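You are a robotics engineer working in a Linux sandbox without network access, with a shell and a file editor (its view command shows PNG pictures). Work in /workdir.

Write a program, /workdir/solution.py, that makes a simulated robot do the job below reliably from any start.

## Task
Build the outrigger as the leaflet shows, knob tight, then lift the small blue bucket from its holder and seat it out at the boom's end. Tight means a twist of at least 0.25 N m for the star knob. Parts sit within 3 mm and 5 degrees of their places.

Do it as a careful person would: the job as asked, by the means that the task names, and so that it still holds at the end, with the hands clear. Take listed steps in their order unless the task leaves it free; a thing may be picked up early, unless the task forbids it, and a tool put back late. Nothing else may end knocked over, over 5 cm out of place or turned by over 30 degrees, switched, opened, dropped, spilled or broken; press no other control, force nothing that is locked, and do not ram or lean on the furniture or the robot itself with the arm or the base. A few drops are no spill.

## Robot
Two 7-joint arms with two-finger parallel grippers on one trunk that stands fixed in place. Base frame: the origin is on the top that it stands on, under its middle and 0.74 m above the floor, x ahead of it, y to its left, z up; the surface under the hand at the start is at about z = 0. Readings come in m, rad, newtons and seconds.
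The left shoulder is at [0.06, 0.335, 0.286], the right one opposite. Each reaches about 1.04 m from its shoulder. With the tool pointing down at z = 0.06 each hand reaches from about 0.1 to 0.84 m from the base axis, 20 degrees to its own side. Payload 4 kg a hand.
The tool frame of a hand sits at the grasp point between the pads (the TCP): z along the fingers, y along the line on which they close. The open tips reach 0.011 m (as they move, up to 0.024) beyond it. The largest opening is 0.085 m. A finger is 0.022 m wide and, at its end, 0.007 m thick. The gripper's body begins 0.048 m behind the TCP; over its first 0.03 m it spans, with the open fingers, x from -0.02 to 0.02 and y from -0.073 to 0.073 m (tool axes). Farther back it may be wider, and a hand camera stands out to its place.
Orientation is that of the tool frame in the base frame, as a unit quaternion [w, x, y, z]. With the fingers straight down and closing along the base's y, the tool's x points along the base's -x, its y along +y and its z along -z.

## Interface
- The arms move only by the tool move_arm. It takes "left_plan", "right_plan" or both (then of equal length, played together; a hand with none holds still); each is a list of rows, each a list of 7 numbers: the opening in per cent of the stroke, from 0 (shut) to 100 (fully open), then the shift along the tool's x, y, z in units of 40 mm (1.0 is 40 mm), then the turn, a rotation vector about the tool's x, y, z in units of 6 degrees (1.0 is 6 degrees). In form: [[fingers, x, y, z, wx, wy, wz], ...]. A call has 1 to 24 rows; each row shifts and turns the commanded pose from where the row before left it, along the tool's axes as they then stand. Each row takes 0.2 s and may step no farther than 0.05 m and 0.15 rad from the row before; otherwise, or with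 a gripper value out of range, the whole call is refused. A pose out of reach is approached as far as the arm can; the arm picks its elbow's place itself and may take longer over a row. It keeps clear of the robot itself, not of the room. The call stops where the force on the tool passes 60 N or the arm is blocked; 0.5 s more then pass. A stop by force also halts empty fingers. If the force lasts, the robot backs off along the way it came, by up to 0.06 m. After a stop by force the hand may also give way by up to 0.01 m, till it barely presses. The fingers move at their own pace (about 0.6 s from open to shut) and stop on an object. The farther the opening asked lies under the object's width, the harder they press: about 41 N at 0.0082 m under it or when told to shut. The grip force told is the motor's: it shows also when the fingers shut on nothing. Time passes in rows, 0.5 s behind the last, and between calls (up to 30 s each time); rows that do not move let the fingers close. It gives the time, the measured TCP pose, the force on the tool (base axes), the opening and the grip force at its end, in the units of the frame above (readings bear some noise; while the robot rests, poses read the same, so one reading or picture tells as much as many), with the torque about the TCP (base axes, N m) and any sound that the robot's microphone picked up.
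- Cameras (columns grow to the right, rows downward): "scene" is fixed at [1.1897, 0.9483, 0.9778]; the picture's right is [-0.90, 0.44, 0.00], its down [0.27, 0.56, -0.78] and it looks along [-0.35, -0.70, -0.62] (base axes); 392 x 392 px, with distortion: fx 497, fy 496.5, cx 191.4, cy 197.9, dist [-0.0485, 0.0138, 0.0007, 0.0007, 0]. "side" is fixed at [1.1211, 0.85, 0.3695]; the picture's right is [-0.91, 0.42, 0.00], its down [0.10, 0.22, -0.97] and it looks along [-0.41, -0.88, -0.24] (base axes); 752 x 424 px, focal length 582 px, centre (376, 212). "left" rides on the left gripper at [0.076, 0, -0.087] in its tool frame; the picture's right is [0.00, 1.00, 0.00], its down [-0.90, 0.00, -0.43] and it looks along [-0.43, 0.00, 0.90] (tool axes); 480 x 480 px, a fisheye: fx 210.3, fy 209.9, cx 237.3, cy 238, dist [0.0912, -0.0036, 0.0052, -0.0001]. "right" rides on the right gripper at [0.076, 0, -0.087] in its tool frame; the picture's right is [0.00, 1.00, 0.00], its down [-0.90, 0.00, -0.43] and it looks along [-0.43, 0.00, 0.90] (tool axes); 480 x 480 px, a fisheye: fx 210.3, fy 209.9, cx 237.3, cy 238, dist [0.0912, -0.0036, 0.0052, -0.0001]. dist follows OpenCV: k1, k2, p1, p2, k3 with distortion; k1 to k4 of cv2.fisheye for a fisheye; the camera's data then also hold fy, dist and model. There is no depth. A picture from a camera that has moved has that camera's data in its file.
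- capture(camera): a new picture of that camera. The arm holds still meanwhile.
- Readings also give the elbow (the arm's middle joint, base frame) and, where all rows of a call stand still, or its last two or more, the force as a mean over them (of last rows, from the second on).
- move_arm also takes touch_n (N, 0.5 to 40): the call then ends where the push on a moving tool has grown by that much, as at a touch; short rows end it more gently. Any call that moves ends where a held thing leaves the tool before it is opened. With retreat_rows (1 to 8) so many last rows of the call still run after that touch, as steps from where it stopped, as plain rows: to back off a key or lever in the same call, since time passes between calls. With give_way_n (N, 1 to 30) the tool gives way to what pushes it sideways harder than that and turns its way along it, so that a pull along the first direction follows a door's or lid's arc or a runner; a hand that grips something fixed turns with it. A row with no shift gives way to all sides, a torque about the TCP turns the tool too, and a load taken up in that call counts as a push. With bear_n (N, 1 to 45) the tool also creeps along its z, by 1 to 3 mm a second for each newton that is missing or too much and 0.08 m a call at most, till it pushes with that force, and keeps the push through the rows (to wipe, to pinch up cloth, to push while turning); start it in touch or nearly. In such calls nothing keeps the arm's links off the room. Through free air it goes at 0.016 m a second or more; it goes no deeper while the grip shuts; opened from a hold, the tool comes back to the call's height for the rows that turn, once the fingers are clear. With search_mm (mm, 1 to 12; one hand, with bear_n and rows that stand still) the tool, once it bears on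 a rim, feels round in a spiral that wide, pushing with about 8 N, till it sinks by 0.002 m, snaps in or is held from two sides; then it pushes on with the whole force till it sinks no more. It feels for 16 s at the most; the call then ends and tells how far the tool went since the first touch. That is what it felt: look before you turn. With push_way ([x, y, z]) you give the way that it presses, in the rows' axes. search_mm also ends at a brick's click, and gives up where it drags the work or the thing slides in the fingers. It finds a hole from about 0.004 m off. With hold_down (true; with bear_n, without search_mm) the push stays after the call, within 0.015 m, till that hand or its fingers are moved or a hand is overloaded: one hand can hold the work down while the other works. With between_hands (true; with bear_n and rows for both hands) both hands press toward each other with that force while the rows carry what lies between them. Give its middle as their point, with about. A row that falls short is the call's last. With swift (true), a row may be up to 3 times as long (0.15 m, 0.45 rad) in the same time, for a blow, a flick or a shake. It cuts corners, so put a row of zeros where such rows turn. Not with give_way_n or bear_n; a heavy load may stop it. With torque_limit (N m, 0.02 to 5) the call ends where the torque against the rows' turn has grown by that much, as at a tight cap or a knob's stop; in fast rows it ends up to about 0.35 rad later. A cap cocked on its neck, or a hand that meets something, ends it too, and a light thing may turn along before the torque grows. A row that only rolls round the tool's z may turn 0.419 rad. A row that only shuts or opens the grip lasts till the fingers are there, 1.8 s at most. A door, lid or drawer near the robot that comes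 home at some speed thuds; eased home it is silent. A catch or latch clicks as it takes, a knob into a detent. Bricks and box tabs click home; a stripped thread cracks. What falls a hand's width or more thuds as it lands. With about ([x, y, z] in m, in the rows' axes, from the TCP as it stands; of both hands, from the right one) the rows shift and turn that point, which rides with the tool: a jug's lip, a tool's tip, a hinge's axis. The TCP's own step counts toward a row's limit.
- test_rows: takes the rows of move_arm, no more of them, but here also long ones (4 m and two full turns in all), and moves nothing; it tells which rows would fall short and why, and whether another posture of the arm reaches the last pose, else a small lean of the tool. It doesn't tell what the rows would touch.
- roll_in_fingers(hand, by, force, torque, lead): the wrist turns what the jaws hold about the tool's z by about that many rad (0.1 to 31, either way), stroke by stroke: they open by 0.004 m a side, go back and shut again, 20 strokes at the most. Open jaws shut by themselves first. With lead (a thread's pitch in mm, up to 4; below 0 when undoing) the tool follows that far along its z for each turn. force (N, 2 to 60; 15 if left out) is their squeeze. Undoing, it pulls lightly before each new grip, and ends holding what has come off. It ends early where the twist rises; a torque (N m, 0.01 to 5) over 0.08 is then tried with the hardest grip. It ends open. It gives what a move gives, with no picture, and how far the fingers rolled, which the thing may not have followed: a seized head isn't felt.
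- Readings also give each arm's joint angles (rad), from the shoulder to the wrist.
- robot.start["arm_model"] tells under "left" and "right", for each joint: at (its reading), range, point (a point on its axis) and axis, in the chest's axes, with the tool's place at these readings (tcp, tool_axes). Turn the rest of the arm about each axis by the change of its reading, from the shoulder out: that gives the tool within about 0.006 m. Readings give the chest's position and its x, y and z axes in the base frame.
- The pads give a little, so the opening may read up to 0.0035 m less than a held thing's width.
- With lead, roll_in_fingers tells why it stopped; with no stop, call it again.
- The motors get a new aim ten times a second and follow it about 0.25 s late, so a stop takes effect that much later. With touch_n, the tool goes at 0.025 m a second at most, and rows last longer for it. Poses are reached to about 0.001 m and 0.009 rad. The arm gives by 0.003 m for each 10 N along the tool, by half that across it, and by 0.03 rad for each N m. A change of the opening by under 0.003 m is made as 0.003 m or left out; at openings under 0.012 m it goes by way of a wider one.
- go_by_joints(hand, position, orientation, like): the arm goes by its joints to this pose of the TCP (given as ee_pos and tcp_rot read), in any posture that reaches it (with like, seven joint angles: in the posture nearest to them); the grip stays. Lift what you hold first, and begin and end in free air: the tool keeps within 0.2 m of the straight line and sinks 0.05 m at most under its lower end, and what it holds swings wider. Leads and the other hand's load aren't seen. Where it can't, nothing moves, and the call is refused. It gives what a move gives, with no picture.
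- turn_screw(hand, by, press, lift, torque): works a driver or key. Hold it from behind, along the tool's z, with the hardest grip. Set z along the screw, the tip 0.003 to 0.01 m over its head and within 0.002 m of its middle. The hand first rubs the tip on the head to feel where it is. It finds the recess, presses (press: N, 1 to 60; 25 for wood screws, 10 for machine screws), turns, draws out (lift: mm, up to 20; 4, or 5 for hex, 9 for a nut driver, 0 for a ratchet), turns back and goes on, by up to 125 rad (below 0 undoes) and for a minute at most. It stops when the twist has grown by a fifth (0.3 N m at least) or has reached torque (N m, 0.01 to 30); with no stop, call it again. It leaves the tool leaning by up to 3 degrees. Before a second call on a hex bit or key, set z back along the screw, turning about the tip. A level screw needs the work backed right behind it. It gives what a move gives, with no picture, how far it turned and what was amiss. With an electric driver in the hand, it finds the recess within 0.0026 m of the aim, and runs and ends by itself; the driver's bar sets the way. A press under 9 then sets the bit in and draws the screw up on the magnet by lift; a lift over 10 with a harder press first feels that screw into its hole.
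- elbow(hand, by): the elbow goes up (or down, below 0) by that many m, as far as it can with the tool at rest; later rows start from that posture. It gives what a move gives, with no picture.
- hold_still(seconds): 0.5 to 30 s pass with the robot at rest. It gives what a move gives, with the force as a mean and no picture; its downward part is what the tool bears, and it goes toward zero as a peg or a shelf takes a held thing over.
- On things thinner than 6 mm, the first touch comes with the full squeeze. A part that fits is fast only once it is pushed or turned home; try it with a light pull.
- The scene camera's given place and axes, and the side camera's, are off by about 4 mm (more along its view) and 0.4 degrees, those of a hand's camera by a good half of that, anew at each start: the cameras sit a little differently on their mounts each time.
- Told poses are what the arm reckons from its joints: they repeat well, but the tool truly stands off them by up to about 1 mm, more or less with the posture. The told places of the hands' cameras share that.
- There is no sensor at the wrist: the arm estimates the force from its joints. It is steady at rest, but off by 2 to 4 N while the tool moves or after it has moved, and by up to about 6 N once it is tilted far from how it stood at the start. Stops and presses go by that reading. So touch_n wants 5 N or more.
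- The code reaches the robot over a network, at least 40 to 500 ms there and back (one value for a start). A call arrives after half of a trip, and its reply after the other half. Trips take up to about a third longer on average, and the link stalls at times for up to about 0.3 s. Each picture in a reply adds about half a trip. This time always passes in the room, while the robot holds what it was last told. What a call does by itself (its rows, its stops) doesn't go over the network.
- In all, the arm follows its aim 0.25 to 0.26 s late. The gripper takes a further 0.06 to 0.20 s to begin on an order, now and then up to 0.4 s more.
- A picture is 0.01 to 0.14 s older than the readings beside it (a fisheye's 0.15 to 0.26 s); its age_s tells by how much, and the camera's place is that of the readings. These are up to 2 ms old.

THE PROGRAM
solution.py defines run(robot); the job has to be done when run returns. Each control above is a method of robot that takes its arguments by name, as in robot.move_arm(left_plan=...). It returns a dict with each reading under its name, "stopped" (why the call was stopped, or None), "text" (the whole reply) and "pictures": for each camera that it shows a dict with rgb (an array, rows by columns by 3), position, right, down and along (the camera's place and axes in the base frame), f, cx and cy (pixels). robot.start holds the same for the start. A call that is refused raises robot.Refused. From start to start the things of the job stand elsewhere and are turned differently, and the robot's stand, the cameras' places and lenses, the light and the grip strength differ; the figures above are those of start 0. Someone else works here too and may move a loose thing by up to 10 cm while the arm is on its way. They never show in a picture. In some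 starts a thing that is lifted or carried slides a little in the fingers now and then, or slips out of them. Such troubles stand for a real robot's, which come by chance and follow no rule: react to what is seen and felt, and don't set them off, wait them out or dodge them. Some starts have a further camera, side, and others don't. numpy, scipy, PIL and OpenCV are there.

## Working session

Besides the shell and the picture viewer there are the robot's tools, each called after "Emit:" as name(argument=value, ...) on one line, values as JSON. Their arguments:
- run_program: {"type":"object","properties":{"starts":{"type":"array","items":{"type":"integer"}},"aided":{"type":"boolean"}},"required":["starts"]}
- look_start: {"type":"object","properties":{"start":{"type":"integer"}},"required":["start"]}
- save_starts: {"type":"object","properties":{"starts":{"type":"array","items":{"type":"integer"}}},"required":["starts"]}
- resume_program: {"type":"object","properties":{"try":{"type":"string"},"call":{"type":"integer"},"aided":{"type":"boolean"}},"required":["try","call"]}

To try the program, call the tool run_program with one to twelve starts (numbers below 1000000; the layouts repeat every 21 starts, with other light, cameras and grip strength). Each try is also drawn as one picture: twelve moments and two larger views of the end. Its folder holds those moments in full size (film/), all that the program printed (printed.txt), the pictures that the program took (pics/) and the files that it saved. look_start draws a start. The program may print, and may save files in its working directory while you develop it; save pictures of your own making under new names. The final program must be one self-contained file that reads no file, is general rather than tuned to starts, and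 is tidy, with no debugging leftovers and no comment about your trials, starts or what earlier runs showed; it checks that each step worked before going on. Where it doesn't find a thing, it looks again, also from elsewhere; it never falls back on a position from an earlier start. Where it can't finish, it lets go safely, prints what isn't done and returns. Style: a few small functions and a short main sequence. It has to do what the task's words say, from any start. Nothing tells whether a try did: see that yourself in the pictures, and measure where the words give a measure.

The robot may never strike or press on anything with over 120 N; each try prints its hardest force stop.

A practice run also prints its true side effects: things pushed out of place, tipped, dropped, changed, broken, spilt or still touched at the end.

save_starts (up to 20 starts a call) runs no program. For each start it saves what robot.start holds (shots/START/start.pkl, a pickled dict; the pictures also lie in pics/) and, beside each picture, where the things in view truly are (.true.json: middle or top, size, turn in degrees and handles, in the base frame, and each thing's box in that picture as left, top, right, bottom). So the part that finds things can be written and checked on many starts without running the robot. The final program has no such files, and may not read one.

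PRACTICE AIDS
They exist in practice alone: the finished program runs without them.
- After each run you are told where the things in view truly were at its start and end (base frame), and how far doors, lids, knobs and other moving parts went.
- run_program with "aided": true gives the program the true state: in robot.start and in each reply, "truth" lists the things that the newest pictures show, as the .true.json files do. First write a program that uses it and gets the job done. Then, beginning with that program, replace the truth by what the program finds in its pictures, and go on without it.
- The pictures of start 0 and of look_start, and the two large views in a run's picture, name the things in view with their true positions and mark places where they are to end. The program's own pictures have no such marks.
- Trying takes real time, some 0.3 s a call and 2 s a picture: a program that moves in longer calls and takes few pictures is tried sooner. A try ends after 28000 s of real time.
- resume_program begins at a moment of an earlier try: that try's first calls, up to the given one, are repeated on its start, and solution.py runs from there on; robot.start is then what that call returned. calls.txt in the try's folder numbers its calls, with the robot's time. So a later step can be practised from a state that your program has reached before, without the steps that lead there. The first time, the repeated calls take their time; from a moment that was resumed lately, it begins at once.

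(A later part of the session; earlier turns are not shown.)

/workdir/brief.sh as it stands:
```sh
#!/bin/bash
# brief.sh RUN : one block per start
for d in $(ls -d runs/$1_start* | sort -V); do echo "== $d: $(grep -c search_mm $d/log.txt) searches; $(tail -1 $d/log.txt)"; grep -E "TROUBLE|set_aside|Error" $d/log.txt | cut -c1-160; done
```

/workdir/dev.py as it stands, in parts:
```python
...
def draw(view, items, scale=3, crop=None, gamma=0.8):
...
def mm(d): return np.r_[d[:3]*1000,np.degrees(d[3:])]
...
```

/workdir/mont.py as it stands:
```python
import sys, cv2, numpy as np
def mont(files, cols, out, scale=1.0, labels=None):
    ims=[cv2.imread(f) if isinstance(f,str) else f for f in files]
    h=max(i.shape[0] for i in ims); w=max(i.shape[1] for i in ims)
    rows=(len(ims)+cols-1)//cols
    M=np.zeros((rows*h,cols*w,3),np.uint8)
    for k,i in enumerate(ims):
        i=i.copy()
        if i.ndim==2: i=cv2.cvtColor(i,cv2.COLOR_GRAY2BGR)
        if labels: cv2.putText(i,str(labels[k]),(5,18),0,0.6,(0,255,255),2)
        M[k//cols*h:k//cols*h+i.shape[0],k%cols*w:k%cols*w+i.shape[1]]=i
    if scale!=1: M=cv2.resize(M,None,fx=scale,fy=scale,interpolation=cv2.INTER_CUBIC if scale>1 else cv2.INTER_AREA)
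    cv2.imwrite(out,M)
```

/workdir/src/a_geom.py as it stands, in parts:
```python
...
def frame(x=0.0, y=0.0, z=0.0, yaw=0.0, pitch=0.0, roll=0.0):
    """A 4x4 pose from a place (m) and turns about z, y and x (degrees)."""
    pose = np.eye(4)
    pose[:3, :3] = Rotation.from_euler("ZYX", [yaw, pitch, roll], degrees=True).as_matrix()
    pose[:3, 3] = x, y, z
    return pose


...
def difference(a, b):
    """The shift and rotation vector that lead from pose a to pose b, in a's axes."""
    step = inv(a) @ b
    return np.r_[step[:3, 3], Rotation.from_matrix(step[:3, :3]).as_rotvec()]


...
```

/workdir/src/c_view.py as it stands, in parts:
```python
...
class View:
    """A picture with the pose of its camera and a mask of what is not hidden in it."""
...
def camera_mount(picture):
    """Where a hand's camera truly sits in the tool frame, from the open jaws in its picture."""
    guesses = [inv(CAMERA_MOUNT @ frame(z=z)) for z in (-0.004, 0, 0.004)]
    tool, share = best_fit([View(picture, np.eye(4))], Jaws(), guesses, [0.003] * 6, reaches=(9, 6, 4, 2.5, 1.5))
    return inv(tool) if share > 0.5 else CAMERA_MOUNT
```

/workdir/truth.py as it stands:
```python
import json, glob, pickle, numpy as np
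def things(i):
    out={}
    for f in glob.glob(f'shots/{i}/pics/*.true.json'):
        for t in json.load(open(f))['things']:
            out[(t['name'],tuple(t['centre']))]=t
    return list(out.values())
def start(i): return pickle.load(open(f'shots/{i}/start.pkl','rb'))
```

Emit:
run_program(starts=[1,3,4,5,7,8])

```text
start 1: the program ran to its end; ended at 1327 s after 452 calls; force stops 0; side effects: none; picture: runs/025_start1/film.png
truly, at the start (base frame, m): riser block middle [0.632, -0.059, 0.016], turned 128.0 degrees; boom middle [0.661, 0.068, 0.013], turned 133.0 degrees; carrier cross middle [0.284, 0.168, 0.024], turned -170.0 degrees; small bucket middle [0.652, -0.339, 0.082], turned 98.0 degrees; guide sleeve middle [0.415, -0.09, 0.029], turned -68.0 degrees; guide sleeve middle [0.49, -0.075, 0.041], turned 132.0 degrees; guide sleeve middle [0.106, 0.236, 0.029], turned -6.0 degrees; guide sleeve middle [0.532, 0.261, 0.029], turned 147.0 degrees; star knob middle [0.821, -0.14, 0.009], turned -116.0 degrees; outrigger leaflet middle [0.295, -0.201, 0.133], turned 136.0 degrees; peg strip middle [0.368, 0.311, 0.013], turned 135.0 degrees; small bucket handle middle [0.705, -0.331, 0.109], turned to -25.0 degrees (shut -25.0, open 205.0); small bucket holder middle [0.652, -0.339, 0.03], turned 98.0 degrees
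truly, at the end (base frame, m): riser block middle [0.513, -0.082, 0.028], turned 135.0 degrees; boom middle [0.463, -0.032, 0.056], turned 135.0 degrees; carrier cross middle [0.529, 0.187, 0.024], turned 176.0 degrees; small bucket middle [0.652, -0.339, 0.082], turned 98.0 degrees; guide sleeve middle [0.603, 0.182, 0.043], turned 7.0 degrees; guide sleeve middle [0.524, 0.113, 0.043], turned 119.0 degrees; guide sleeve middle [0.109, 0.235, 0.029], turned -23.0 degrees; guide sleeve middle [0.534, 0.261, 0.043], turned 135.0 degrees; star knob middle [0.544, -0.113, 0.065], turned -152.0 degrees; outrigger leaflet middle [0.295, -0.201, 0.133], turned 136.0 degrees; peg strip middle [0.368, 0.311, 0.013], turned 135.0 degrees
truly, parts that move: small bucket handle turns from -25 (shut) to 205 (open) degrees: -25 at the start, -25 to -25 on the way, -25 at the end; light switch rocker turns from -7 (shut) to 7 (open) degrees: 7 at the start, 7 to 7 on the way, 7 at the end
Looking again: stopped in row 4 (right hand): the held thing left the tool; the commanded pose is now the measured one.
Looking again: stopped in row 4 (left hand): the held thing left the tool; the commanded pose is now the measured one.
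Looking again: the sleeve did not go onto its seat.
Looking again: the sleeve did not go onto its seat.
Looking again: the sleeve did not go onto its seat.
Looking again: the sleeve did not go onto its seat.
Looking again: the left arm is in the way.
Stopped: the left arm is in the way. Not done: sleeve, sleeve, bucket.

start 3: the program ran to its end; ended at 930 s after 330 calls; force stops 0; side effects: none; picture: runs/025_start3/film.png
truly, at the start (base frame, m): riser block middle [0.697, -0.186, 0.016], turned 89.0 degrees; boom middle [0.805, -0.271, 0.013], turned -90.0 degrees; carrier cross middle [0.53, 0.248, 0.024], turned 109.0 degrees; small bucket middle [0.557, -0.474, 0.082], turned 87.0 degrees; guide sleeve middle [0.753, -0.27, 0.029], turned 175.0 degrees; guide sleeve middle [0.763, 0.174, 0.039], turned -42.0 degrees; guide sleeve middle [0.705, 0.296, 0.029], turned -45.0 degrees; guide sleeve middle [0.603, 0.081, 0.029], turned -117.0 degrees; star knob middle [0.787, -0.514, 0.009], turned 133.0 degrees; outrigger leaflet middle [0.34, -0.253, 0.133], turned 88.0 degrees; calculator middle [0.31, 0.35, 0.01], turned 104.0 degrees; small bucket handle middle [0.611, -0.477, 0.109], turned to -25.0 degrees (shut -25.0, open 205.0); peg strip middle [0.773, 0.102, 0.013], turned 115.0 degrees; small bucket holder middle [0.557, -0.474, 0.03], turned 87.0 degrees
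truly, at the end (base frame, m): riser block middle [0.605, -0.219, 0.028], turned 90.0 degrees; boom middle [0.606, -0.15, 0.056], turned 90.0 degrees; carrier cross middle [0.607, -0.015, 0.08], turned 89.0 degrees; small bucket middle [0.555, -0.473, 0.082], turned 100.0 degrees; guide sleeve middle [0.606, -0.089, 0.099], turned -165.0 degrees; guide sleeve middle [0.68, -0.016, 0.099], turned -54.0 degrees; guide sleeve middle [0.608, 0.059, 0.099], turned -76.0 degrees; guide sleeve middle [0.533, -0.014, 0.099], turned -77.0 degrees; star knob middle [0.605, -0.265, 0.065], turned 128.0 degrees; small bucket handle middle [0.608, -0.463, 0.109], turned to -25.0 degrees (shut -25.0, open 205.0); small bucket holder middle [0.556, -0.474, 0.03], turned 87.0 degrees; outrigger leaflet middle [0.34, -0.253, 0.133], turned 88.0 degrees; mug middle [0.31, -0.66, 0.048], turned -70.0 degrees; calculator middle [0.31, 0.35, 0.01], turned 104.0 degrees
truly, parts that move: small bucket handle turns from -25 (shut) to 205 (open) degrees: -25 at the start, -25 to -25 on the way, -25 at the end; light switch rocker turns from -7 (shut) to 7 (open) degrees: 7 at the start, 7 to 7 on the way, 7 at the end
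Looking again: the right arm fell short.
Looking again: the right arm fell short.
Looking again: the right arm fell short.
Looking again: the right arm fell short.
Looking again: the right arm fell short.
Stopped: the right arm fell short. Not done: bucket.

start 4: the program ran to its end; ended at 709 s after 204 calls; force stops 0; side effects: none; picture: runs/025_start4/film.png
truly, at the start (base frame, m): riser block middle [0.348, 0.034, 0.016], turned 18.0 degrees; boom middle [0.64, 0.058, 0.013], turned -37.0 degrees; carrier cross middle [0.164, 0.17, 0.024], turned -58.0 degrees; small bucket middle [0.652, -0.293, 0.082], turned 135.0 degrees; guide sleeve middle [0.487, 0.17, 0.029], turned 169.0 degrees; guide sleeve middle [0.438, 0.339, 0.029], turned -80.0 degrees; guide sleeve middle [0.518, 0.199, 0.029], turned 95.0 degrees; guide sleeve middle [0.318, 0.216, 0.029], turned -23.0 degrees; star knob middle [0.668, -0.09, 0.009], turned -169.0 degrees; outrigger leaflet middle [0.271, -0.229, 0.133], turned 128.0 degrees; peg strip middle [0.368, 0.311, 0.013], turned 135.0 degrees; small bucket handle middle [0.69, -0.255, 0.109], turned to -25.0 degrees (shut -25.0, open 205.0)
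truly, at the end (base frame, m): riser block middle [0.513, -0.082, 0.028], turned -45.0 degrees; boom middle [0.463, -0.031, 0.056], turned 135.0 degrees; carrier cross middle [0.368, 0.064, 0.08], turned -45.0 degrees; small bucket middle [0.369, 0.066, 0.138], turned 131.0 degrees; guide sleeve middle [0.315, 0.012, 0.099], turned 169.0 degrees; guide sleeve middle [0.42, 0.012, 0.099], turned -126.0 degrees; guide sleeve middle [0.316, 0.117, 0.099], turned 80.0 degrees; guide sleeve middle [0.42, 0.117, 0.099], turned -37.0 degrees; star knob middle [0.544, -0.113, 0.065], turned 168.0 degrees; small bucket handle middle [0.41, 0.101, 0.165], turned to -25.0 degrees (shut -25.0, open 205.0); outrigger leaflet middle [0.271, -0.229, 0.133], turned 128.0 degrees; peg strip middle [0.368, 0.311, 0.013], turned 135.0 degrees
truly, parts that move: small bucket handle turns from -25 (shut) to 205 (open) degrees: -25 at the start, -25 to -25 on the way, -25 at the end; light switch rocker turns from -7 (shut) to 7 (open) degrees: 7 at the start, 7 to 7 on the way, 7 at the end
Looking again: the cross is not where it was.
The outrigger is built, the knob is tight and the bucket is seated.

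start 5: the program ran to its end; ended at 658 s after 217 calls; force stops 0; side effects: none; picture: runs/025_start5/film.png
truly, at the start (base frame, m): riser block middle [0.485, -0.046, 0.016], turned 93.0 degrees; boom middle [0.501, -0.333, 0.013], turned 48.0 degrees; carrier cross middle [0.672, 0.118, 0.024], turned 125.0 degrees; small bucket middle [0.217, -0.436, 0.082], turned 31.0 degrees; guide sleeve middle [0.436, -0.231, 0.029], turned 49.0 degrees; guide sleeve middle [0.866, 0.047, 0.029], turned 149.0 degrees; guide sleeve middle [0.622, -0.3, 0.029], turned -180.0 degrees; guide sleeve middle [0.522, -0.207, 0.029], turned 27.0 degrees; star knob middle [0.371, -0.493, 0.009], turned -27.0 degrees; small bucket handle middle [0.245, -0.482, 0.109], turned to -25.0 degrees (shut -25.0, open 205.0); small bucket holder middle [0.217, -0.436, 0.03], turned 31.0 degrees; outrigger leaflet middle [0.236, -0.009, 0.133], turned 46.0 degrees
truly, at the end (base frame, m): riser block middle [0.344, -0.23, 0.028], turned 45.0 degrees; boom middle [0.392, -0.181, 0.056], turned 45.0 degrees; carrier cross middle [0.487, -0.085, 0.08], turned 135.0 degrees; small bucket middle [0.217, -0.436, 0.082], turned 31.0 degrees; guide sleeve middle [0.435, -0.033, 0.099], turned 64.0 degrees; guide sleeve middle [0.539, -0.032, 0.099], turned 108.0 degrees; guide sleeve middle [0.435, -0.137, 0.099], turned -157.0 degrees; guide sleeve middle [0.54, -0.137, 0.099], turned 41.0 degrees; star knob middle [0.311, -0.262, 0.065], turned -2.0 degrees; outrigger leaflet middle [0.236, -0.009, 0.133], turned 46.0 degrees; small bucket handle middle [0.245, -0.482, 0.109], turned to -25.0 degrees (shut -25.0, open 205.0); small bucket holder middle [0.217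, -0.436, 0.03], turned 31.0 degrees
truly, parts that move: small bucket handle turns from -25 (shut) to 205 (open) degrees: -25 at the start, -25 to -25 on the way, -25 at the end; light switch rocker turns from -7 (shut) to 7 (open) degrees: 7 at the start, 7 to 7 on the way, 7 at the end
Looking again: the riser is not where it was.
Looking again: the right arm is in the way.
Looking again: the right arm is in the way.
Looking again: the right arm is in the way.
Looking again: the right arm is in the way.
Looking again: the right arm is in the way.
Stopped: the right arm is in the way. Not done: bucket.

start 7: the program ran to its end; ended at 914 s after 254 calls; force stops 0; side effects: none; picture: runs/025_start7/film.png
truly, at the start (base frame, m): riser block middle [0.711, -0.28, 0.016], turned 80.0 degrees; boom middle [0.783, -0.136, 0.013], turned 90.0 degrees; carrier cross middle [0.585, 0.184, 0.024], turned 150.0 degrees; small bucket middle [0.622, -0.496, 0.082], turned 97.0 degrees; guide sleeve middle [0.551, -0.042, 0.029], turned 111.0 degrees; guide sleeve middle [0.713, -0.039, 0.029], turned -97.0 degrees; guide sleeve middle [0.591, 0.01, 0.029], turned 29.0 degrees; guide sleeve middle [0.511, -0.098, 0.029], turned 165.0 degrees; star knob middle [0.76, -0.455, 0.009], turned -86.0 degrees; outrigger leaflet middle [0.339, -0.24, 0.133], turned 82.0 degrees; small bucket handle middle [0.676, -0.489, 0.109], turned to -25.0 degrees (shut -25.0, open 205.0); small bucket holder middle [0.622, -0.496, 0.03], turned 97.0 degrees; calculator middle [0.31, 0.35, 0.01], turned 104.0 degrees
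truly, at the end (base frame, m): riser block middle [0.605, -0.221, 0.028], turned 91.0 degrees; boom middle [0.605, -0.15, 0.056], turned 90.0 degrees; carrier cross middle [0.605, -0.015, 0.08], turned -180.0 degrees; small bucket middle [0.605, -0.016, 0.138], turned 89.0 degrees; guide sleeve middle [0.605, -0.089, 0.099], turned 114.0 degrees; guide sleeve middle [0.605, 0.059, 0.099], turned -153.0 degrees; guide sleeve middle [0.531, -0.015, 0.099], turned 51.0 degrees; guide sleeve middle [0.679, -0.015, 0.099], turned 165.0 degrees; star knob middle [0.605, -0.265, 0.065], turned -97.0 degrees; small bucket handle middle [0.66, -0.017, 0.165], turned to -25.0 degrees (shut -25.0, open 205.0); peg strip middle [0.78, 0.16, 0.013], turned 90.0 degrees; calculator middle [0.31, 0.35, 0.01], turned 104.0 degrees; outrigger leaflet middle [0.339, -0.24, 0.133], turned 82.0 degrees
truly, parts that move: small bucket handle turns from -25 (shut) to 205 (open) degrees: -25 at the start, -25 to -25 on the way, -25 at the end; light switch rocker turns from -7 (shut) to 7 (open) degrees: 7 at the start, 7 to 7 on the way, 7 at the end
Looking again: the boom did not go onto its seat.
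The outrigger is built, the knob is tight and the bucket is seated.

start 8: the program ran to its end; ended at 1136 s after 356 calls; force stops 0; side effects: none; picture: runs/025_start8/film.png
truly, at the start (base frame, m): riser block middle [0.415, -0.557, 0.016], turned 104.0 degrees; boom middle [0.386, -0.791, 0.013], turned 42.0 degrees; carrier cross middle [0.545, -0.412, 0.024], turned -44.0 degrees; small bucket middle [0.036, -0.793, 0.082], turned 30.0 degrees; guide sleeve middle [0.292, -0.641, 0.041], turned 92.0 degrees; guide sleeve middle [0.754, -0.406, 0.029], turned 135.0 degrees; guide sleeve middle [0.645, -0.32, 0.029], turned -129.0 degrees; guide sleeve middle [0.798, -0.458, 0.029], turned 68.0 degrees; star knob middle [0.239, -0.802, 0.009], turned -37.0 degrees; small bucket handle middle [0.063, -0.84, 0.109], turned to -25.0 degrees (shut -25.0, open 205.0); small bucket holder middle [0.036, -0.793, 0.03], turned 30.0 degrees; calculator middle [0.467, -0.042, 0.01], turned 59.0 degrees; outrigger leaflet middle [0.179, -0.456, 0.133], turned 43.0 degrees
truly, at the end (base frame, m): riser block middle [0.273, -0.654, 0.028], turned 45.0 degrees; boom middle [0.323, -0.605, 0.057], turned 45.0 degrees; carrier cross middle [0.502, -0.528, 0.024], turned -169.0 degrees; small bucket middle [0.036, -0.793, 0.082], turned 30.0 degrees; guide sleeve middle [0.489, -0.455, 0.043], turned 107.0 degrees; guide sleeve middle [0.707, -0.406, 0.008], turned -98.0 degrees; guide sleeve middle [0.575, -0.514, 0.043], turned 87.0 degrees; guide sleeve middle [0.798, -0.459, 0.029], turned 64.0 degrees; star knob middle [0.241, -0.686, 0.065], turned -59.0 degrees; peg strip middle [0.665, -0.509, 0.013], turned 45.0 degrees
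truly, parts that move: small bucket handle turns from -25 (shut) to 205 (open) degrees: -25 at the start, -25 to -25 on the way, -25 at the end; light switch rocker turns from -7 (shut) to 7 (open) degrees: 7 at the start, 7 to 7 on the way, 7 at the end
Looking again: stopped in row 7 (right hand): the held thing left the tool; the commanded pose is now the measured one.
Looking again: the sleeve did not go onto its seat.
Looking again: the sleeve did not go onto its seat.
Looking again: the sleeve did not go onto its seat.
Looking again: the sleeve did not go onto its seat.
Stopped: the sleeve did not go onto its seat. Not done: sleeve, sleeve, bucket.
```

```bash
cd /workdir; ./brief.sh 025
```

```text
== runs/025_start1: 4 searches; END calls 452 t 1327 wall 1102
set_aside sleeve True [33.5s]
fit_part TROUBLE stopped in row 4 (right hand): the held thing left the tool; the commanded pose is now the measured one
fit_part TROUBLE stopped in row 4 (left hand): the held thing left the tool; the commanded pose is now the measured one
fit_part TROUBLE the sleeve did not go onto its seat
fit_part TROUBLE the sleeve did not go onto its seat
fit_part TROUBLE the sleeve did not go onto its seat
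fit_part TROUBLE the sleeve did not go onto its seat
fit_part TROUBLE the left arm is in the way
fit_part TROUBLE the left arm is in the way
== runs/025_start3: 3 searches; END calls 330 t 930 wall 800
set_aside sleeve True [35.5s]
fit_part TROUBLE the right arm fell short
fit_part TROUBLE the right arm fell short
fit_part TROUBLE the right arm fell short
fit_part TROUBLE the right arm fell short
fit_part TROUBLE the right arm fell short
fit_part TROUBLE the right arm fell short
== runs/025_start4: 1 searches; END calls 204 t 708 wall 541
fit_part TROUBLE the cross is not where it was
== runs/025_start5: 1 searches; END calls 217 t 658 wall 551
fit_part TROUBLE the riser is not where it was
fit_part TROUBLE the right arm is in the way
fit_part TROUBLE the right arm is in the way
fit_part TROUBLE the right arm is in the way
fit_part TROUBLE the right arm is in the way
fit_part TROUBLE the right arm is in the way
fit_part TROUBLE the right arm is in the way
== runs/025_start7: 9 searches; END calls 254 t 913 wall 815
set_aside sleeve True [27.5s]
fit_part TROUBLE the boom did not go onto its seat
set_aside sleeve True [28.7s]
== runs/025_start8: 1 searches; END calls 356 t 1136 wall 881
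set_aside sleeve True [35.5s]
fit_part TROUBLE stopped in row 7 (right hand): the held thing left the tool; the commanded pose is now the measured one
fit_part TROUBLE the sleeve did not go onto its seat
fit_part TROUBLE the sleeve did not go onto its seat
fit_part TROUBLE the sleeve did not go onto its seat
fit_part TROUBLE the sleeve did not go onto its seat
fit_part TROUBLE the sleeve did not go onto its seat
```

```bash
cd /workdir && grep -n -B14 -A6 "held thing left" runs/025_start1/log.txt | cut -c1-250 | head -80; grep -n -E "^(survey|plan_step|fit_part|refit|hold)" runs/025_start1/log.txt | sed -n '20,60p' | cut -c1-420
```

```text
96-  #89 t341 roll_in_fingers {'hand': 'right', 'by': 15, 'force': 15, 'torque': 0.3, 'lead': 1.25} p[ 545.3 -113.8   84.6] F[-1.  -0.6  2.2] w60.1  ['fingers rolled: 13.614', 'strokes: 5']
97-  #90 t396 roll_in_fingers {'hand': 'right', 'by': 15, 'force': 15, 'torque': 0.3, 'lead': 1.25} p[ 544.  -113.9   83.9] F[ 0.6  0.  -0.6] w58.8 the twist at the wrist rose to the torque asked for ['fingers rolled: 8.866', 'strokes: 5']
98-  #91 t408 roll_in_fingers {'hand': 'right', 'by': 1, 'force': 15, 'torque': 0.5, 'lead': 1.25} p[ 543.7 -114.    83.3] F[ 1.   0.6 -0.5] w58.0 the twist at the wrist rose to the torque asked for ['fingers rolled: 0.017', 'strokes: 2']
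99-  #92 t411 move_arm {'right_plan': 10} p[ 543.8 -113.7  143.5] F[0.7 0.  0.2] w58.0  
100-tighten === DONE [151.4s]
101-plan_step cross right cost 0.0 pick [62.95  0.51  0.03 37.05  0.01  0.01] place [52.74  0.46  0.08 -8.04  0.02  0.02] [0.1s]
102-  #93 t416 move_arm {'right_plan': 22} p[422.1  39.2 124.8] F[0.  0.8 0.1] w42.0  
103-  #94 t421 move_arm {'right_plan': 22} p[291.4 122.9  77.1] F[ 0.4  0.1 -0.7] w42.0  
104-refit[20] cross share 0.82 moved [ 0.4  0.1 -0.7 -0.  -0.  -0.1] at [ 337.3  -14.2    0.5   -0.     0.  -125.1]
105-  #96 t424 move_arm {'right_plan': 7} p[291.3 122.9  51.6] F[2.4 0.3 0.3] w42.0  
106-  #97 t426 move_arm {'right_plan': 7, 'touch_n': 10} p[291.7 123.   26. ] F[ 0.9 -0.3  0.1] w42.0  
107-  #98 t428 move_arm {'right_plan': 4} p[291.6 123.   26.1] F[ 0.5 -0.3  0.4] w23.9  
108-  #99 t430 move_arm {'right_plan': 7} p[291.6 122.4  46. ] F[-0.2  0.4 -2.2] w23.9  
109-hold[21] cross moved [-0.3 -0.3  0.1  0.1  0.3  0.3] w 23.9
110:  #101 t432 move_arm {'right_plan': 21} p[291.6 122.4  97.6] F[1.2 0.1 1. ] w0.0 stopped in row 4 (right hand): the held thing left the tool 
111:fit_part TROUBLE stopped in row 4 (right hand): the held thing left the tool; the commanded pose is now the measured one
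112-  #102 t434 move_arm {'right_plan': 4} p[291.6 122.7  97.9] F[ 1.  -0.5 -0.1] w41.6  
113-  #103 t436 move_arm {'right_plan': 7} p[291.4 122.3 122.9] F[0.1 0.6 1.8] w41.6  
114-  #104 t438 move_arm {'right_plan': 8} p[291.2 122.7 153. ] F[ 1.6  0.3 -0.8] w41.6  
115-  #105 t441 move_arm {'right_plan': 9} p[291.4 122.5 199.9] F[ 1.7 -0.1 -1.3] w41.6  
116-  #106 t446 move_arm {'right_plan': 23} p[ 655.8 -195.6  318.4] F[0.2 0.3 0.4] w41.6  
117-  #108 t450 move_arm {'right_plan': 12} p[496.5 -22.8 318.7] F[ 0.3 -0.1 -0.5] w41.6  
--
160-  #149 t546 move_arm {'right_plan': 8} p[314.8  11.2 182.2] F[-0.3  0.8 -1.4] w33.6  
161-refit[31] sleeve share 0.97 moved [ 0.4  0.2 -0.2  0.   0.   0.1] at [204.9  74.2  70.4   0.    0.  -80. ]
162-fit_part === sleeve DONE [204.9  74.2  70.4   0.    0.  -80. ] [31.2s]
163-plan_step sleeve left cost 0.0 pick [-49.9    0.55   0.06   0.18  -0.    -0.  ] place [-41.56   0.48   0.13  -3.64   0.    -0.04] [1.1s]
164-  #151 t552 move_arm {'right_plan': 14} p[ 422.  -263.9  329.5] F[ 0.8  0.2 -0.5] w33.6  
165-  #152 t555 move_arm {'right_plan': 13} p[ 289.1 -521.5  341.2] F[1.7 0.9 0.4] w33.6  
166-  #153 t559 move_arm {'left_plan': 14} p[498.6 188.1 193. ] F[1.5 0.5 0.2] w33.6  
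167-  #154 t562 move_arm {'left_plan': 13} p[414.3 -89.8 112.3] F[0.9 1.3 0.4] w33.6  
168-refit[32] sleeve share 0.85 moved [ 0.1  0.3 -0.2  0.   0.  -0.5] at [  63.    75.4    1.5   -0.    -0.  -135.2]
169-  #156 t564 move_arm {'left_plan': 7} p[414.6 -90.2  87.4] F[ 1.7  0.7 -0.9] w33.6  
170-  #157 t567 move_arm {'left_plan': 7, 'touch_n': 10} p[413.8 -90.1  62.1] F[ 1.2  0.  -0.3] w33.6  
171-  #158 t569 move_arm {'left_plan': 4} p[414.6 -90.3  62.8] F[ 1.   0.7 -0.6] w16.0  
172-  #159 t571 move_arm {'left_plan': 7} p[414.6 -90.2  82.8] F[ 1.4  0.1 -3.5] w16.0  
173-hold[33] sleeve moved [-1.3  0.  -1.6  0.   0.1 -0. ] w 16.0
174:  #161 t573 move_arm {'left_plan': 13} p[414.  -89.9 141.6] F[1.4 0.  1.2] w0.0 stopped in row 4 (left hand): the held thing left the tool 
175:fit_part TROUBLE stopped in row 4 (left hand): the held thing left the tool; the commanded pose is now the measured one
176-  #162 t575 move_arm {'left_plan': 4} p[414.4 -89.9 141.9] F[1.6 0.1 0.6] w34.0  
177-  #163 t577 move_arm {'left_plan': 7} p[414.1 -89.7 166.4] F[ 1.6  1.3 -0.4] w34.0  
178-  #164 t579 move_arm {'left_plan': 8} p[413.7 -90.2 196.2] F[ 2.9  0.5 -2.1] w34.0  
179-  #165 t581 move_arm {'left_plan': 6} p[413.8 -90.2 200.2] F[ 1.3  0.4 -2.2] w34.0  
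180-  #166 t585 move_arm {'left_plan': 13} p[473.7 197.  328.9] F[ 0.8  0.2 -2. ] w34.0  
181-  #167 t588 move_arm {'left_plan': 12} p[342.7 432.  340.5] F[ 2.1  0.3 -1.8] w34.0  
71:plan_step knob right cost 0.7 pick [ 14.15   0.67   0.03  -1.08 -20.     0.  ] place [ 29.03   0.43   0.09 -24.08 -19.97   0.  ] [0.3s]
76:refit[15] knob share 0.90 moved [0.9 0.3 0.2 0.  0.  1.3] at [-259.8 -176.8    1.9   -0.    -0.  -130.6]
81:hold[16] knob moved [-0.7  0.1 -0.6  0.   0.5 -0. ] w 39.2
83:hold[17] knob moved [-0.2  0.1 -0.6  0.   0.1 -0. ] w 39.2
84:refit[18] plate share 1.00 moved [-0.4 -0.8  0.2  0.   0.  -0.1] at [-0.4 -0.8  0.2  0.   0.  -0.1]
90:refit[19] knob share 0.88 moved [-0.3 -0.4  0.2  0.   0.  48. ] at [-45.5  -0.3  63.7   0.    0.  -82.1]
91:fit_part === knob DONE [-45.5  -0.3  63.7   0.    0.  -82.1] [28.7s]
101:plan_step cross right cost 0.0 pick [62.95  0.51  0.03 37.05  0.01  0.01] place [52.74  0.46  0.08 -8.04  0.02  0.02] [0.1s]
104:refit[20] cross share 0.82 moved [ 0.4  0.1 -0.7 -0.  -0.  -0.1] at [ 337.3  -14.2    0.5   -0.     0.  -125.1]
109:hold[21] cross moved [-0.3 -0.3  0.1  0.1  0.3  0.3] w 23.9
111:fit_part TROUBLE stopped in row 4 (right hand): the held thing left the tool; the commanded pose is now the measured one
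124:survey 5 views; plate [512.01 -81.36  -1.55   0.03   0.01 134.95]; plate* [0, 0, 0, 0]; knob* [-46, 0, 56, -82]; boom* [70, 0, 45, 0]; riser* [0, 0, 12, -180]; leaflet [70, 240, 3, 1]; bucket [-280, 83, 16, -33]; holder [-280, 83, 2, -33]; strip [379, -174, 1, 0]; cross [337, -15, 1, -124]; sleeve [227, -255, 2, -135]; sleeve [79, -110, 2, -135]; sleeve [63, 76, 2, -135]; sleeve [511, 63, 1, -135] [31.9s]
125:plan_step cross right cost 0.0 pick [62.72  0.51  0.03 38.61  0.01  0.  ] place [52.74  0.46  0.08 -8.04  0.02  0.02] [0.1s]
129:refit[22] cross share 0.83 moved [ 0.2 -0.2 -0.5 -0.  -0.   0. ] at [ 336.4  -15.5    0.7   -0.     0.  -123.6]
134:hold[23] cross moved [ 0.   0.3 -1.4  0.  -0.3 -0.5] w 23.9
136:hold[24] cross moved [ 0.1 -0.1 -0.1  0.1 -0.3  0. ] w 23.9
137:refit[25] boom share 0.58 moved [-0.3 -0.4  0.3  0.   0.   0.1] at [69.7 -0.2 45.4  0.   0.  -0.1]
143:refit[26] cross share 0.89 moved [ 0.5 -0.1 -0.7  0.  -0.  -0. ] at [204.8   0.1  56.7   0.   -0.   89.9]
144:fit_part === cross DONE [204.8   0.1  56.7   0.   -0.   89.9] [38.9s]
145:plan_step sleeve right cost 0.0 pick [38.87  0.61  0.06  1.01 -0.01  0.  ] place [53.27  0.43  0.13  1.53  0.04  0.01] [1.3s]
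147:refit[27] sleeve share 1.00 moved [ 0.2  0.6 -0.2 -0.   0.  -1. ] at [  79.2 -110.8    1.3   -0.    -0.  -136. ]
152:hold[28] sleeve moved [-0.5  0.1  0.3  0.   0.1 -0. ] w 16.0
154:hold[29] sleeve moved [ 0.   0.  -0.2 -0.  -0.2  0. ] w 16.0
155:refit[30] cross share 0.98 moved [ 0.3  0.4 -0.1  0.   0.   0. ] at [204.5   0.4  56.5   0.    0.   89.9]
161:refit[31] sleeve share 0.97 moved [ 0.4  0.2 -0.2  0.   0.   0.1] at [204.9  74.2  70.4   0.    0.  -80. ]
162:fit_part === sleeve DONE [204.9  74.2  70.4   0.    0.  -80. ] [31.2s]
163:plan_step sleeve left cost 0.0 pick [-49.9    0.55   0.06   0.18  -0.    -0.  ] place [-41.56   0.48   0.13  -3.64   0.    -0.04] [1.1s]
168:refit[32] sleeve share 0.85 moved [ 0.1  0.3 -0.2  0.   0.  -0.5] at [  63.    75.4    1.5   -0.    -0.  -135.2]
173:hold[33] sleeve moved [-1.3  0.  -1.6  0.   0.1 -0. ] w 16.0
175:fit_part TROUBLE stopped in row 4 (left hand): the held thing left the tool; the commanded pose is now the measured one
190:survey 5 views; plate [512.01 -81.36  -1.55   0.03   0.01 134.95]; plate* [0, 0, 0, 0]; knob* [-46, 0, 56, -82]; boom* [70, 0, 45, 0]; riser* [0, 0, 12, -180]; cross* [205, 0, 57, 90]; sleeve* [205, 74, 70, -80]; leaflet [70, 239, 3, 1]; bucket [-280, 83, 16, -33]; holder [-280, 83, 2, -33]; strip [379, -174, 1, 0]; sleeve [228, -255, 1, -134]; sleeve [63, 76, 2, -134]; sleeve [511, 64, 1, -135] [34.3s]
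191:plan_step sleeve right cost 0.0 pick [34.16  0.43  0.06 -3.19 -0.   -0.01] place [43.48  0.5   0.13  1.33  0.04  0.  ] [1.1s]
195:refit[34] sleeve share 1.00 moved [ 1.   0.2 -0.2 -0.   0.  -0.2] at [  62.8   74.9    1.5   -0.     0.  -134.2]
200:hold[35] sleeve moved [-0.4 -0.1 -0.3 -0.2  0.2 -0. ] w 15.5
202:hold[36] sleeve moved [-0.2 -0.1 -0.5 -0.1 -0.2 -0. ] w 15.5
203:refit[37] cross share 0.77 moved [-0.3 -0.1 -0.3  0.  -0.  -0. ] at [204.9  -0.2  56.3   0.   -0.   89.8]
209:refit[38] sleeve share 0.99 moved [ 0.1 -0.4 -0.1  0.   0.   0.1] at [130.3  -0.   70.2   0.    0.  -90.1]
210:fit_part === sleeve DONE [130.3  -0.   70.2   0.    0.  -90.1] [28.4s]
211:plan_step sleeve left cost 0.0 pick [-8.48  0.48  0.06 -1.11 -0.    0.01] place [-30.73   0.42   0.13  -4.47   0.01  -0.04] [0.6s]
214:refit[39] sleeve share 0.85 moved [ 0.2  1.3 -0.2  0.   0.  -0.1] at [ 228.4 -255.8    1.2   -0.    -0.  -134.7]
219:hold[40] sleeve moved [-1.   0.1 -1.7  0.1  0.  -0. ] w 16.0
```

```bash
cd /workdir && sed -n '211,290p' runs/025_start1/log.txt | cut -c1-330
```

```text
plan_step sleeve left cost 0.0 pick [-8.48  0.48  0.06 -1.11 -0.    0.01] place [-30.73   0.42   0.13  -4.47   0.01  -0.04] [0.6s]
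  #198 t666 move_arm {'right_plan': 23} p[ 341.8 -433.5  338.9] F[0.4 2.9 0.3] w33.6  
  #199 t671 move_arm {'left_plan': 18} p[531.1 259.8 111.8] F[ 0.7  1.1 -0.4] w34.0  
refit[39] sleeve share 0.85 moved [ 0.2  1.3 -0.2  0.   0.  -0.1] at [ 228.4 -255.8    1.2   -0.    -0.  -134.7]
  #201 t673 move_arm {'left_plan': 7} p[531.5 260.4  87.7] F[ 0.5  1.5 -0.7] w34.0  
  #202 t676 move_arm {'left_plan': 7, 'touch_n': 10} p[531.6 261.2  61.9] F[ 0.9 -0.4  0.8] w34.0  
  #203 t678 move_arm {'left_plan': 4} p[531.6 261.2  62. ] F[ 1.  -0.3  0.8] w16.0  
  #204 t680 move_arm {'left_plan': 7} p[531.5 261.3  81.4] F[ 0.5 -0.4 -0.9] w16.0  
hold[40] sleeve moved [-1.   0.1 -1.7  0.1  0.  -0. ] w 16.0
  #206 t684 move_arm {'left_plan': 15} p[422.1 114.4 191.3] F[ 2.7  1.  -2.1] w16.0  
hold[41] sleeve moved [-0.4  0.  -0.9  0.1 -0.3 -0. ] w 16.0
refit[42] cross share 0.68 moved [-0.  -0.  -0.1  0.  -0.   0. ] at [204.9   0.1  56.5   0.   -0.   89.9]
  #208 t686 move_arm {'left_plan': 7} p[421.5 115.1 174. ] F[-0.2  0.3 -1. ] w16.0  
  #209 t688 move_arm {'left_plan': 9, 'touch_n': 8} p[421.7 114.6 161.8] F[-0.4  1.2  0.6] w16.0 stopped in row 3 (left hand): TOUCH 
  #210 t698 move_arm {'left_plan': 4, 'bear_n': 10, 'search_mm': 4, 'push_way': [0.01, -0.0, 1.0]} p[422.6 118.  127.5] F[ 0.4 -0.1  0.4] w16.0 stopped in row 4 (left hand): it sank and bears again, or is held from two sides ['the left tool went since the first touch: [0.0007, 0.003, -0.0331]']
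  #211 t700 move_arm {'left_plan': 6, 'touch_n': 8} p[422.8 118.  127.4] F[-0.9  1.1  0.1] w16.0 stopped in row 3 (left hand): TOUCH 
  #212 t702 move_arm {'left_plan': 9} p[422.9 117.3 182.4] F[ 0.   0.8 -0.7] w15.5  
hold[43] sleeve moved [-0.5 -0.2  0.2 -0.2  0.4 -0. ] w 15.5
refit[44] cross share 0.65 moved [-0.2 -0.2 -0.2  0.  -0.  -0.6] at [205.   -0.1  56.4   0.    0.   89.2]
  #214 t704 move_arm {'left_plan': 6} p[422.2 113.9 172.8] F[ 1.3  0.5 -0.5] w15.5  
  #215 t706 move_arm {'left_plan': 9, 'touch_n': 8} p[422.7 114.  161. ] F[ 1.2 -1.   0.2] w15.5 stopped in row 3 (left hand): TOUCH 
  #216 t718 move_arm {'left_plan': 4, 'bear_n': 10, 'search_mm': 4, 'push_way': [-0.01, 0.01, 1.0]} p[425.7 118.1 146. ] F[-0.3  1.5  2.7] w15.3 stopped in row 4 (left hand): it sank and bears again, or is held from two sides ['the left tool went since the first touch: [0.0024, 0.0037, -0.0137]']
  #217 t720 move_arm {'left_plan': 7, 'touch_n': 8} p[426.4 118.3 145. ] F[ 0.2 -0.2  0.8] w15.3 stopped in row 2 (left hand): TOUCH 
  #218 t732 move_arm {'left_plan': 4, 'bear_n': 10, 'search_mm': 4, 'push_way': [0.01, -0.02, 1.0]} p[423.8 120.8 135.1] F[-0.1 -1.5 -2.8] w15.3 stopped in row 4 (left hand): it sank and bears again, or is held from two sides ['the left tool went since the first touch: [-0.0025, 0.0026, -0.0097]']
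  #219 t734 move_arm {'left_plan': 7, 'touch_n': 8} p[424.  120.6 125.7] F[ 0.9 -2.5  1.7] w15.3 stopped in row 5 (left hand): TOUCH 
  #220 t737 move_arm {'left_plan': 10} p[424.  120.6 182. ] F[ 1.8 -0.3 -3.3] w15.3  
hold[45] sleeve moved [-4.  -0.  -1.8 -0.   2.7  0. ] w 15.3
refit[46] cross share 0.06 moved [-0.1  3.  -0.1 -0.   0.  -0. ] at [201.9   0.   56.6   0.   -0.   89.8]
  #222 t739 move_arm {'left_plan': 7} p[421.8 114.  174.8] F[ 0.9  1.6 -4.3] w15.3  
  #223 t742 move_arm {'left_plan': 9, 'touch_n': 8} p[422.5 114.1 141. ] F[ 3.1 -0.6  0.3] w15.3 stopped in row 5 (left hand): TOUCH 
  #224 t751 move_arm {'left_plan': 4, 'bear_n': 10, 'search_mm': 4, 'push_way': [-0.05, -0.01, 1.0]} p[425.7 118.8 126.6] F[-0.3  1.1 -0.2] w15.3 stopped in row 4 (left hand): it sank and bears again, or is held from two sides ['the left tool went since the first touch: [0.0026, 0.0042, -0.0133]']
  #225 t752 move_arm {'left_plan': 6, 'touch_n': 8} p[425.9 119.6 125.8] F[ 1.2  1.4 -0.4] w15.3 stopped in row 5 (left hand): TOUCH 
  #226 t755 move_arm {'left_plan': 10} p[426.1 119.4 183.1] F[ 0.4  0.3 -2.2] w15.3  
fit_part TROUBLE the sleeve did not go onto its seat
  #227 t759 move_arm {'left_plan': 13} p[533.9 260.3 126.5] F[ 0.   0.  -3.5] w15.3  
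  #228 t762 move_arm {'left_plan': 8, 'touch_n': 8} p[534.4 260.9  86.5] F[ 0.7  0.8 -3.7] w15.3  
  #229 t763 move_arm {'left_plan': 7, 'touch_n': 8} p[534.5 260.1  75.1] F[1.3 0.3 0.6] w15.3 stopped in row 3 (left hand): TOUCH 
  #230 t765 move_arm {'left_plan': 4} p[534.5 260.   75.1] F[ 0.   1.5 -0.7] w34.4  
  #231 t767 move_arm {'left_plan': 7} p[534.3 260.2 100.3] F[ 1.6 -0.2 -2.5] w34.4  
  #232 t770 move_arm {'left_plan': 8} p[534.8 260.  130.2] F[ 0.9 -0.6 -0.8] w34.4  
  #233 t772 move_arm {'left_plan': 10} p[534.9 260.5 199. ] F[-0.3 -1.  -3.4] w34.4  
  #234 t776 move_arm {'left_plan': 17} p[341.8 431.7 340.6] F[ 4.1  0.1 -2.1] w34.4  
  #235 t781 move_arm {'right_plan': 17} p[ 655.6 -195.8  317.7] F[ 0.  -0.6 -2. ] w33.6  
  #237 t784 move_arm {'right_plan': 12} p[497.9 -23.2 318.4] F[ 1.9  0.  -0.2] w33.6  
  #239 t788 move_arm {'right_plan': 12} p[320.   99.2 318.6] F[ 0.9  0.1 -0.4] w33.6  
  #241 t790 move_arm {'left_plan': 6} p[342.2 433.1 340.1] F[ 2.3  0.6 -1.8] w34.4  
  #242 t793 move_arm {'right_plan': 11} p[160.3 189.5 318.1] F[ 1.1  0.3 -0.7] w33.6  
  #244 t798 move_arm {'right_plan': 16} p[ 451.1 -201.5  330.3] F[-0.3  1.6  1.1] w33.6  
  #245 t802 move_arm {'right_plan': 15} p[ 290.8 -522.6  339.5] F[ 0.3 -0.8 -0.3] w33.6  
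  #246 t806 move_arm {'left_plan': 20} p[271.  -14.  317.3] F[2.5 1.3 0. ] w34.4  
  #248 t812 move_arm {'right_plan': 14} p[ 513.1 -360.   318.9] F[-0.8  0.   1. ] w33.6  
  #250 t818 move_arm {'left_plan': 23} p[289.  522.2 339.9] F[ 1.5 -0.2 -2.3] w34.4  
  #251 t822 move_arm {'right_plan': 16} p[660.  -40.7 198.7] F[-0.1  0.4  0.5] w33.6  
  #253 t826 move_arm {'right_plan': 12} p[492.3 122.  197.4] F[ 2.6 -1.2  0.8] w33.6  
  #255 t830 move_arm {'right_plan': 13} p[308.4 308.5 198.2] F[1.1 0.2 1.5] w33.6  
  #257 t833 move_arm {'left_plan': 9} p[210.6 590.8 339.6] F[ 1.3 -0.5 -1.5] w34.4  
  #258 t837 move_arm {'right_plan': 19} p[168.7 -18.6 318.4] F[1.  0.1 0.8] w33.6  
  #260 t842 move_arm {'right_plan': 18} p[293.3 -30.7 238.6] F[0.  1.1 1.4] w33.6  
survey 11 views; plate [512.01 -81.36  -1.55   0.03   0.01 134.95]; plate* [0, 0, 0, 0]; knob* [-46, 0, 56, -82]; boom* [70, 0, 45, 0]; riser* [0, 0, 12, -180]; cross* [205, 0, 57, 90]; sleeve* [205, 74, 70, -80]; sleeve* [130, 0, 70, -90]; leaflet [70, 239, 3, 1]; bucket [-280, 84, 16, -35]; holder [-280, 84, 2, -35]; strip [37
plan_step sleeve right cost 0.7 pick [ 76.88   0.55   0.06 -98.63  15.01   0.  ] place [51.56  0.66  0.13  3.24 15.04  0.01] [0.4s]
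  #262 t850 move_arm {'left_plan': 15} p[359.3 329.4 339.6] F[ 1.8  0.9 -0.8] w34.4  
  #263 t854 move_arm {'right_plan': 17} p[110.3 232.6 113.4] F[-1.4  0.9 -0.9] w33.6  
refit[47] sleeve share 1.00 moved [-0.2  1.1 -0.3  0.   0.  -0.8] at [ 511.3   63.1    1.1   -0.    -0.  -137.5]
  #265 t856 move_arm {'right_plan': 7} p[110.5 234.2  89.2] F[-1.5 -0.1  0.1] w33.6  
  #266 t859 move_arm {'right_plan': 7, 'touch_n': 10} p[109.2 234.2  64.2] F[ 0.6 -1.8 -0.9] w33.6  
  #267 t860 move_arm {'right_plan': 4} p[109.2 234.2  64.2] F[ 0.6 -1.7 -1. ] w16.0  
  #268 t863 move_arm {'right_plan': 7} p[109.5 234.4  84.3] F[-1.1 -0.8 -1.6] w16.0  
hold[48] sleeve moved [-0.5  0.3 -1.   0.2  0.  -0. ] w 16.0
  #270 t866 move_arm {'left_plan': 9} p[341.6 432.3 338.9] F[ 1.8 -1.  -1.5] w34.4  
  #271 t871 move_arm {'right_plan': 24} p[422.8 119.1 192.2] F[-0.2  1.2 -0.7] w16.0  
hold[49] sleeve moved [-0.1 -0.  -0.1  0.   0.   0. ] w 16.0
refit[50] cross share 0.04 moved [ 0.  -0.6 -0.   0.   0.  -0. ] at [205.4   0.1  56.7   0.    0.   89.8]
  #273 t874 move_arm {'right_plan': 7} p[422.1 118.9 173.6] F[-0.6  0.5 -0.2] w16.0  
  #274 t877 move_arm {'right_plan': 9, 'touch_n': 8} p[422.  119.2 120.8] F[ 0.   1.7 -1.3] w15.5  
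  #275 t880 move_arm {'right_plan': 10} p[422.2 119.5 183.9] F[ 0.6  0.3 -1.5] w15.5  
hold[51] sleeve moved [-0.2  0.  -0.2  0.  -0.  -0. ] w 15.5
refit[52] cross share 0.02 moved [ 0.  -0.5 -0.   0.   0.  -0. ] at [205.4   0.1  56.7   0.    0.   89.9]
  #277 t882 move_arm {'right_plan': 6} p[422.4 119.9 174.2] F[1.7 0.4 0.7] w15.5  
  #278 t886 move_arm {'right_plan': 9, 'touch_n': 8} p[422.8 119.9 120.8] F[0.8 1.8 0.6] w15.5  
  #279 t889 move_arm {'right_plan': 10} p[422.7 119.9 184.1] F[ 1.1  1.7 -1.5] w15.5  
```

View /workdir/runs/025_start1/film.png

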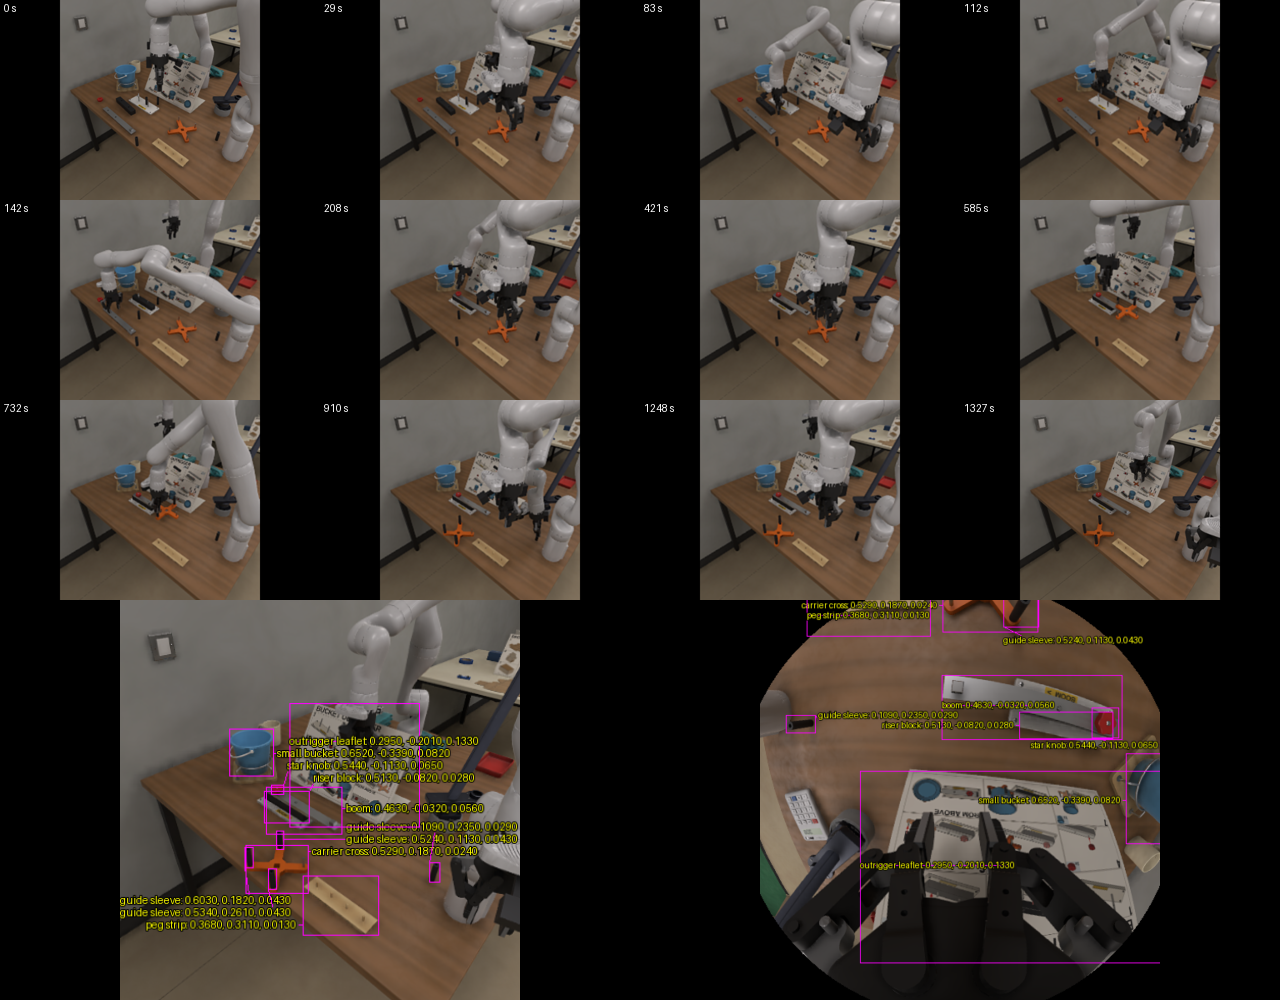

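```bash
cd /workdir && python3 - <<'EOF'
from dev import *
from truth import *
fs=[glob.glob(f'runs/025_start1/fit{k}_*.jpg')[0] for k in (39,40,41,42,35)]
ims=[cv2.imread(f)[300:780,240:720] for f in fs]
s=start(1); p=s['pictures']['left']; M=camera_mount(p)
v=View(p,M); ims.append(draw(v,[(type('J',(Jaws,),{'edges':1})(),np.eye(4))],1))
mont(ims,3,'v/a.png',1.2)
for side in('left','right'):
    p=s['pictures'][side]; M=camera_mount(p); T=frame(*s[side+'_ee_pos']); T[:3,:3]=Rotation.from_quat(np.roll(s[side+'_tcp_rot'],-1)).as_matrix()
    print(side,mm(difference(CAMERA_MOUNT,M)),mm(difference(CAMERA_MOUNT,inv(T)@View(p).pose)))
EOF
```

```text
left [ 2.58  0.51 -0.99 -0.13 -0.13  0.13] [ 0.45  0.56  0.98 -0.06  0.01 -0.1 ]
right [ 1.36  2.79 -1.02  0.03 -0.12  0.39] [-0.95 -0.6  -0.78 -0.06  0.02 -0.06]
```

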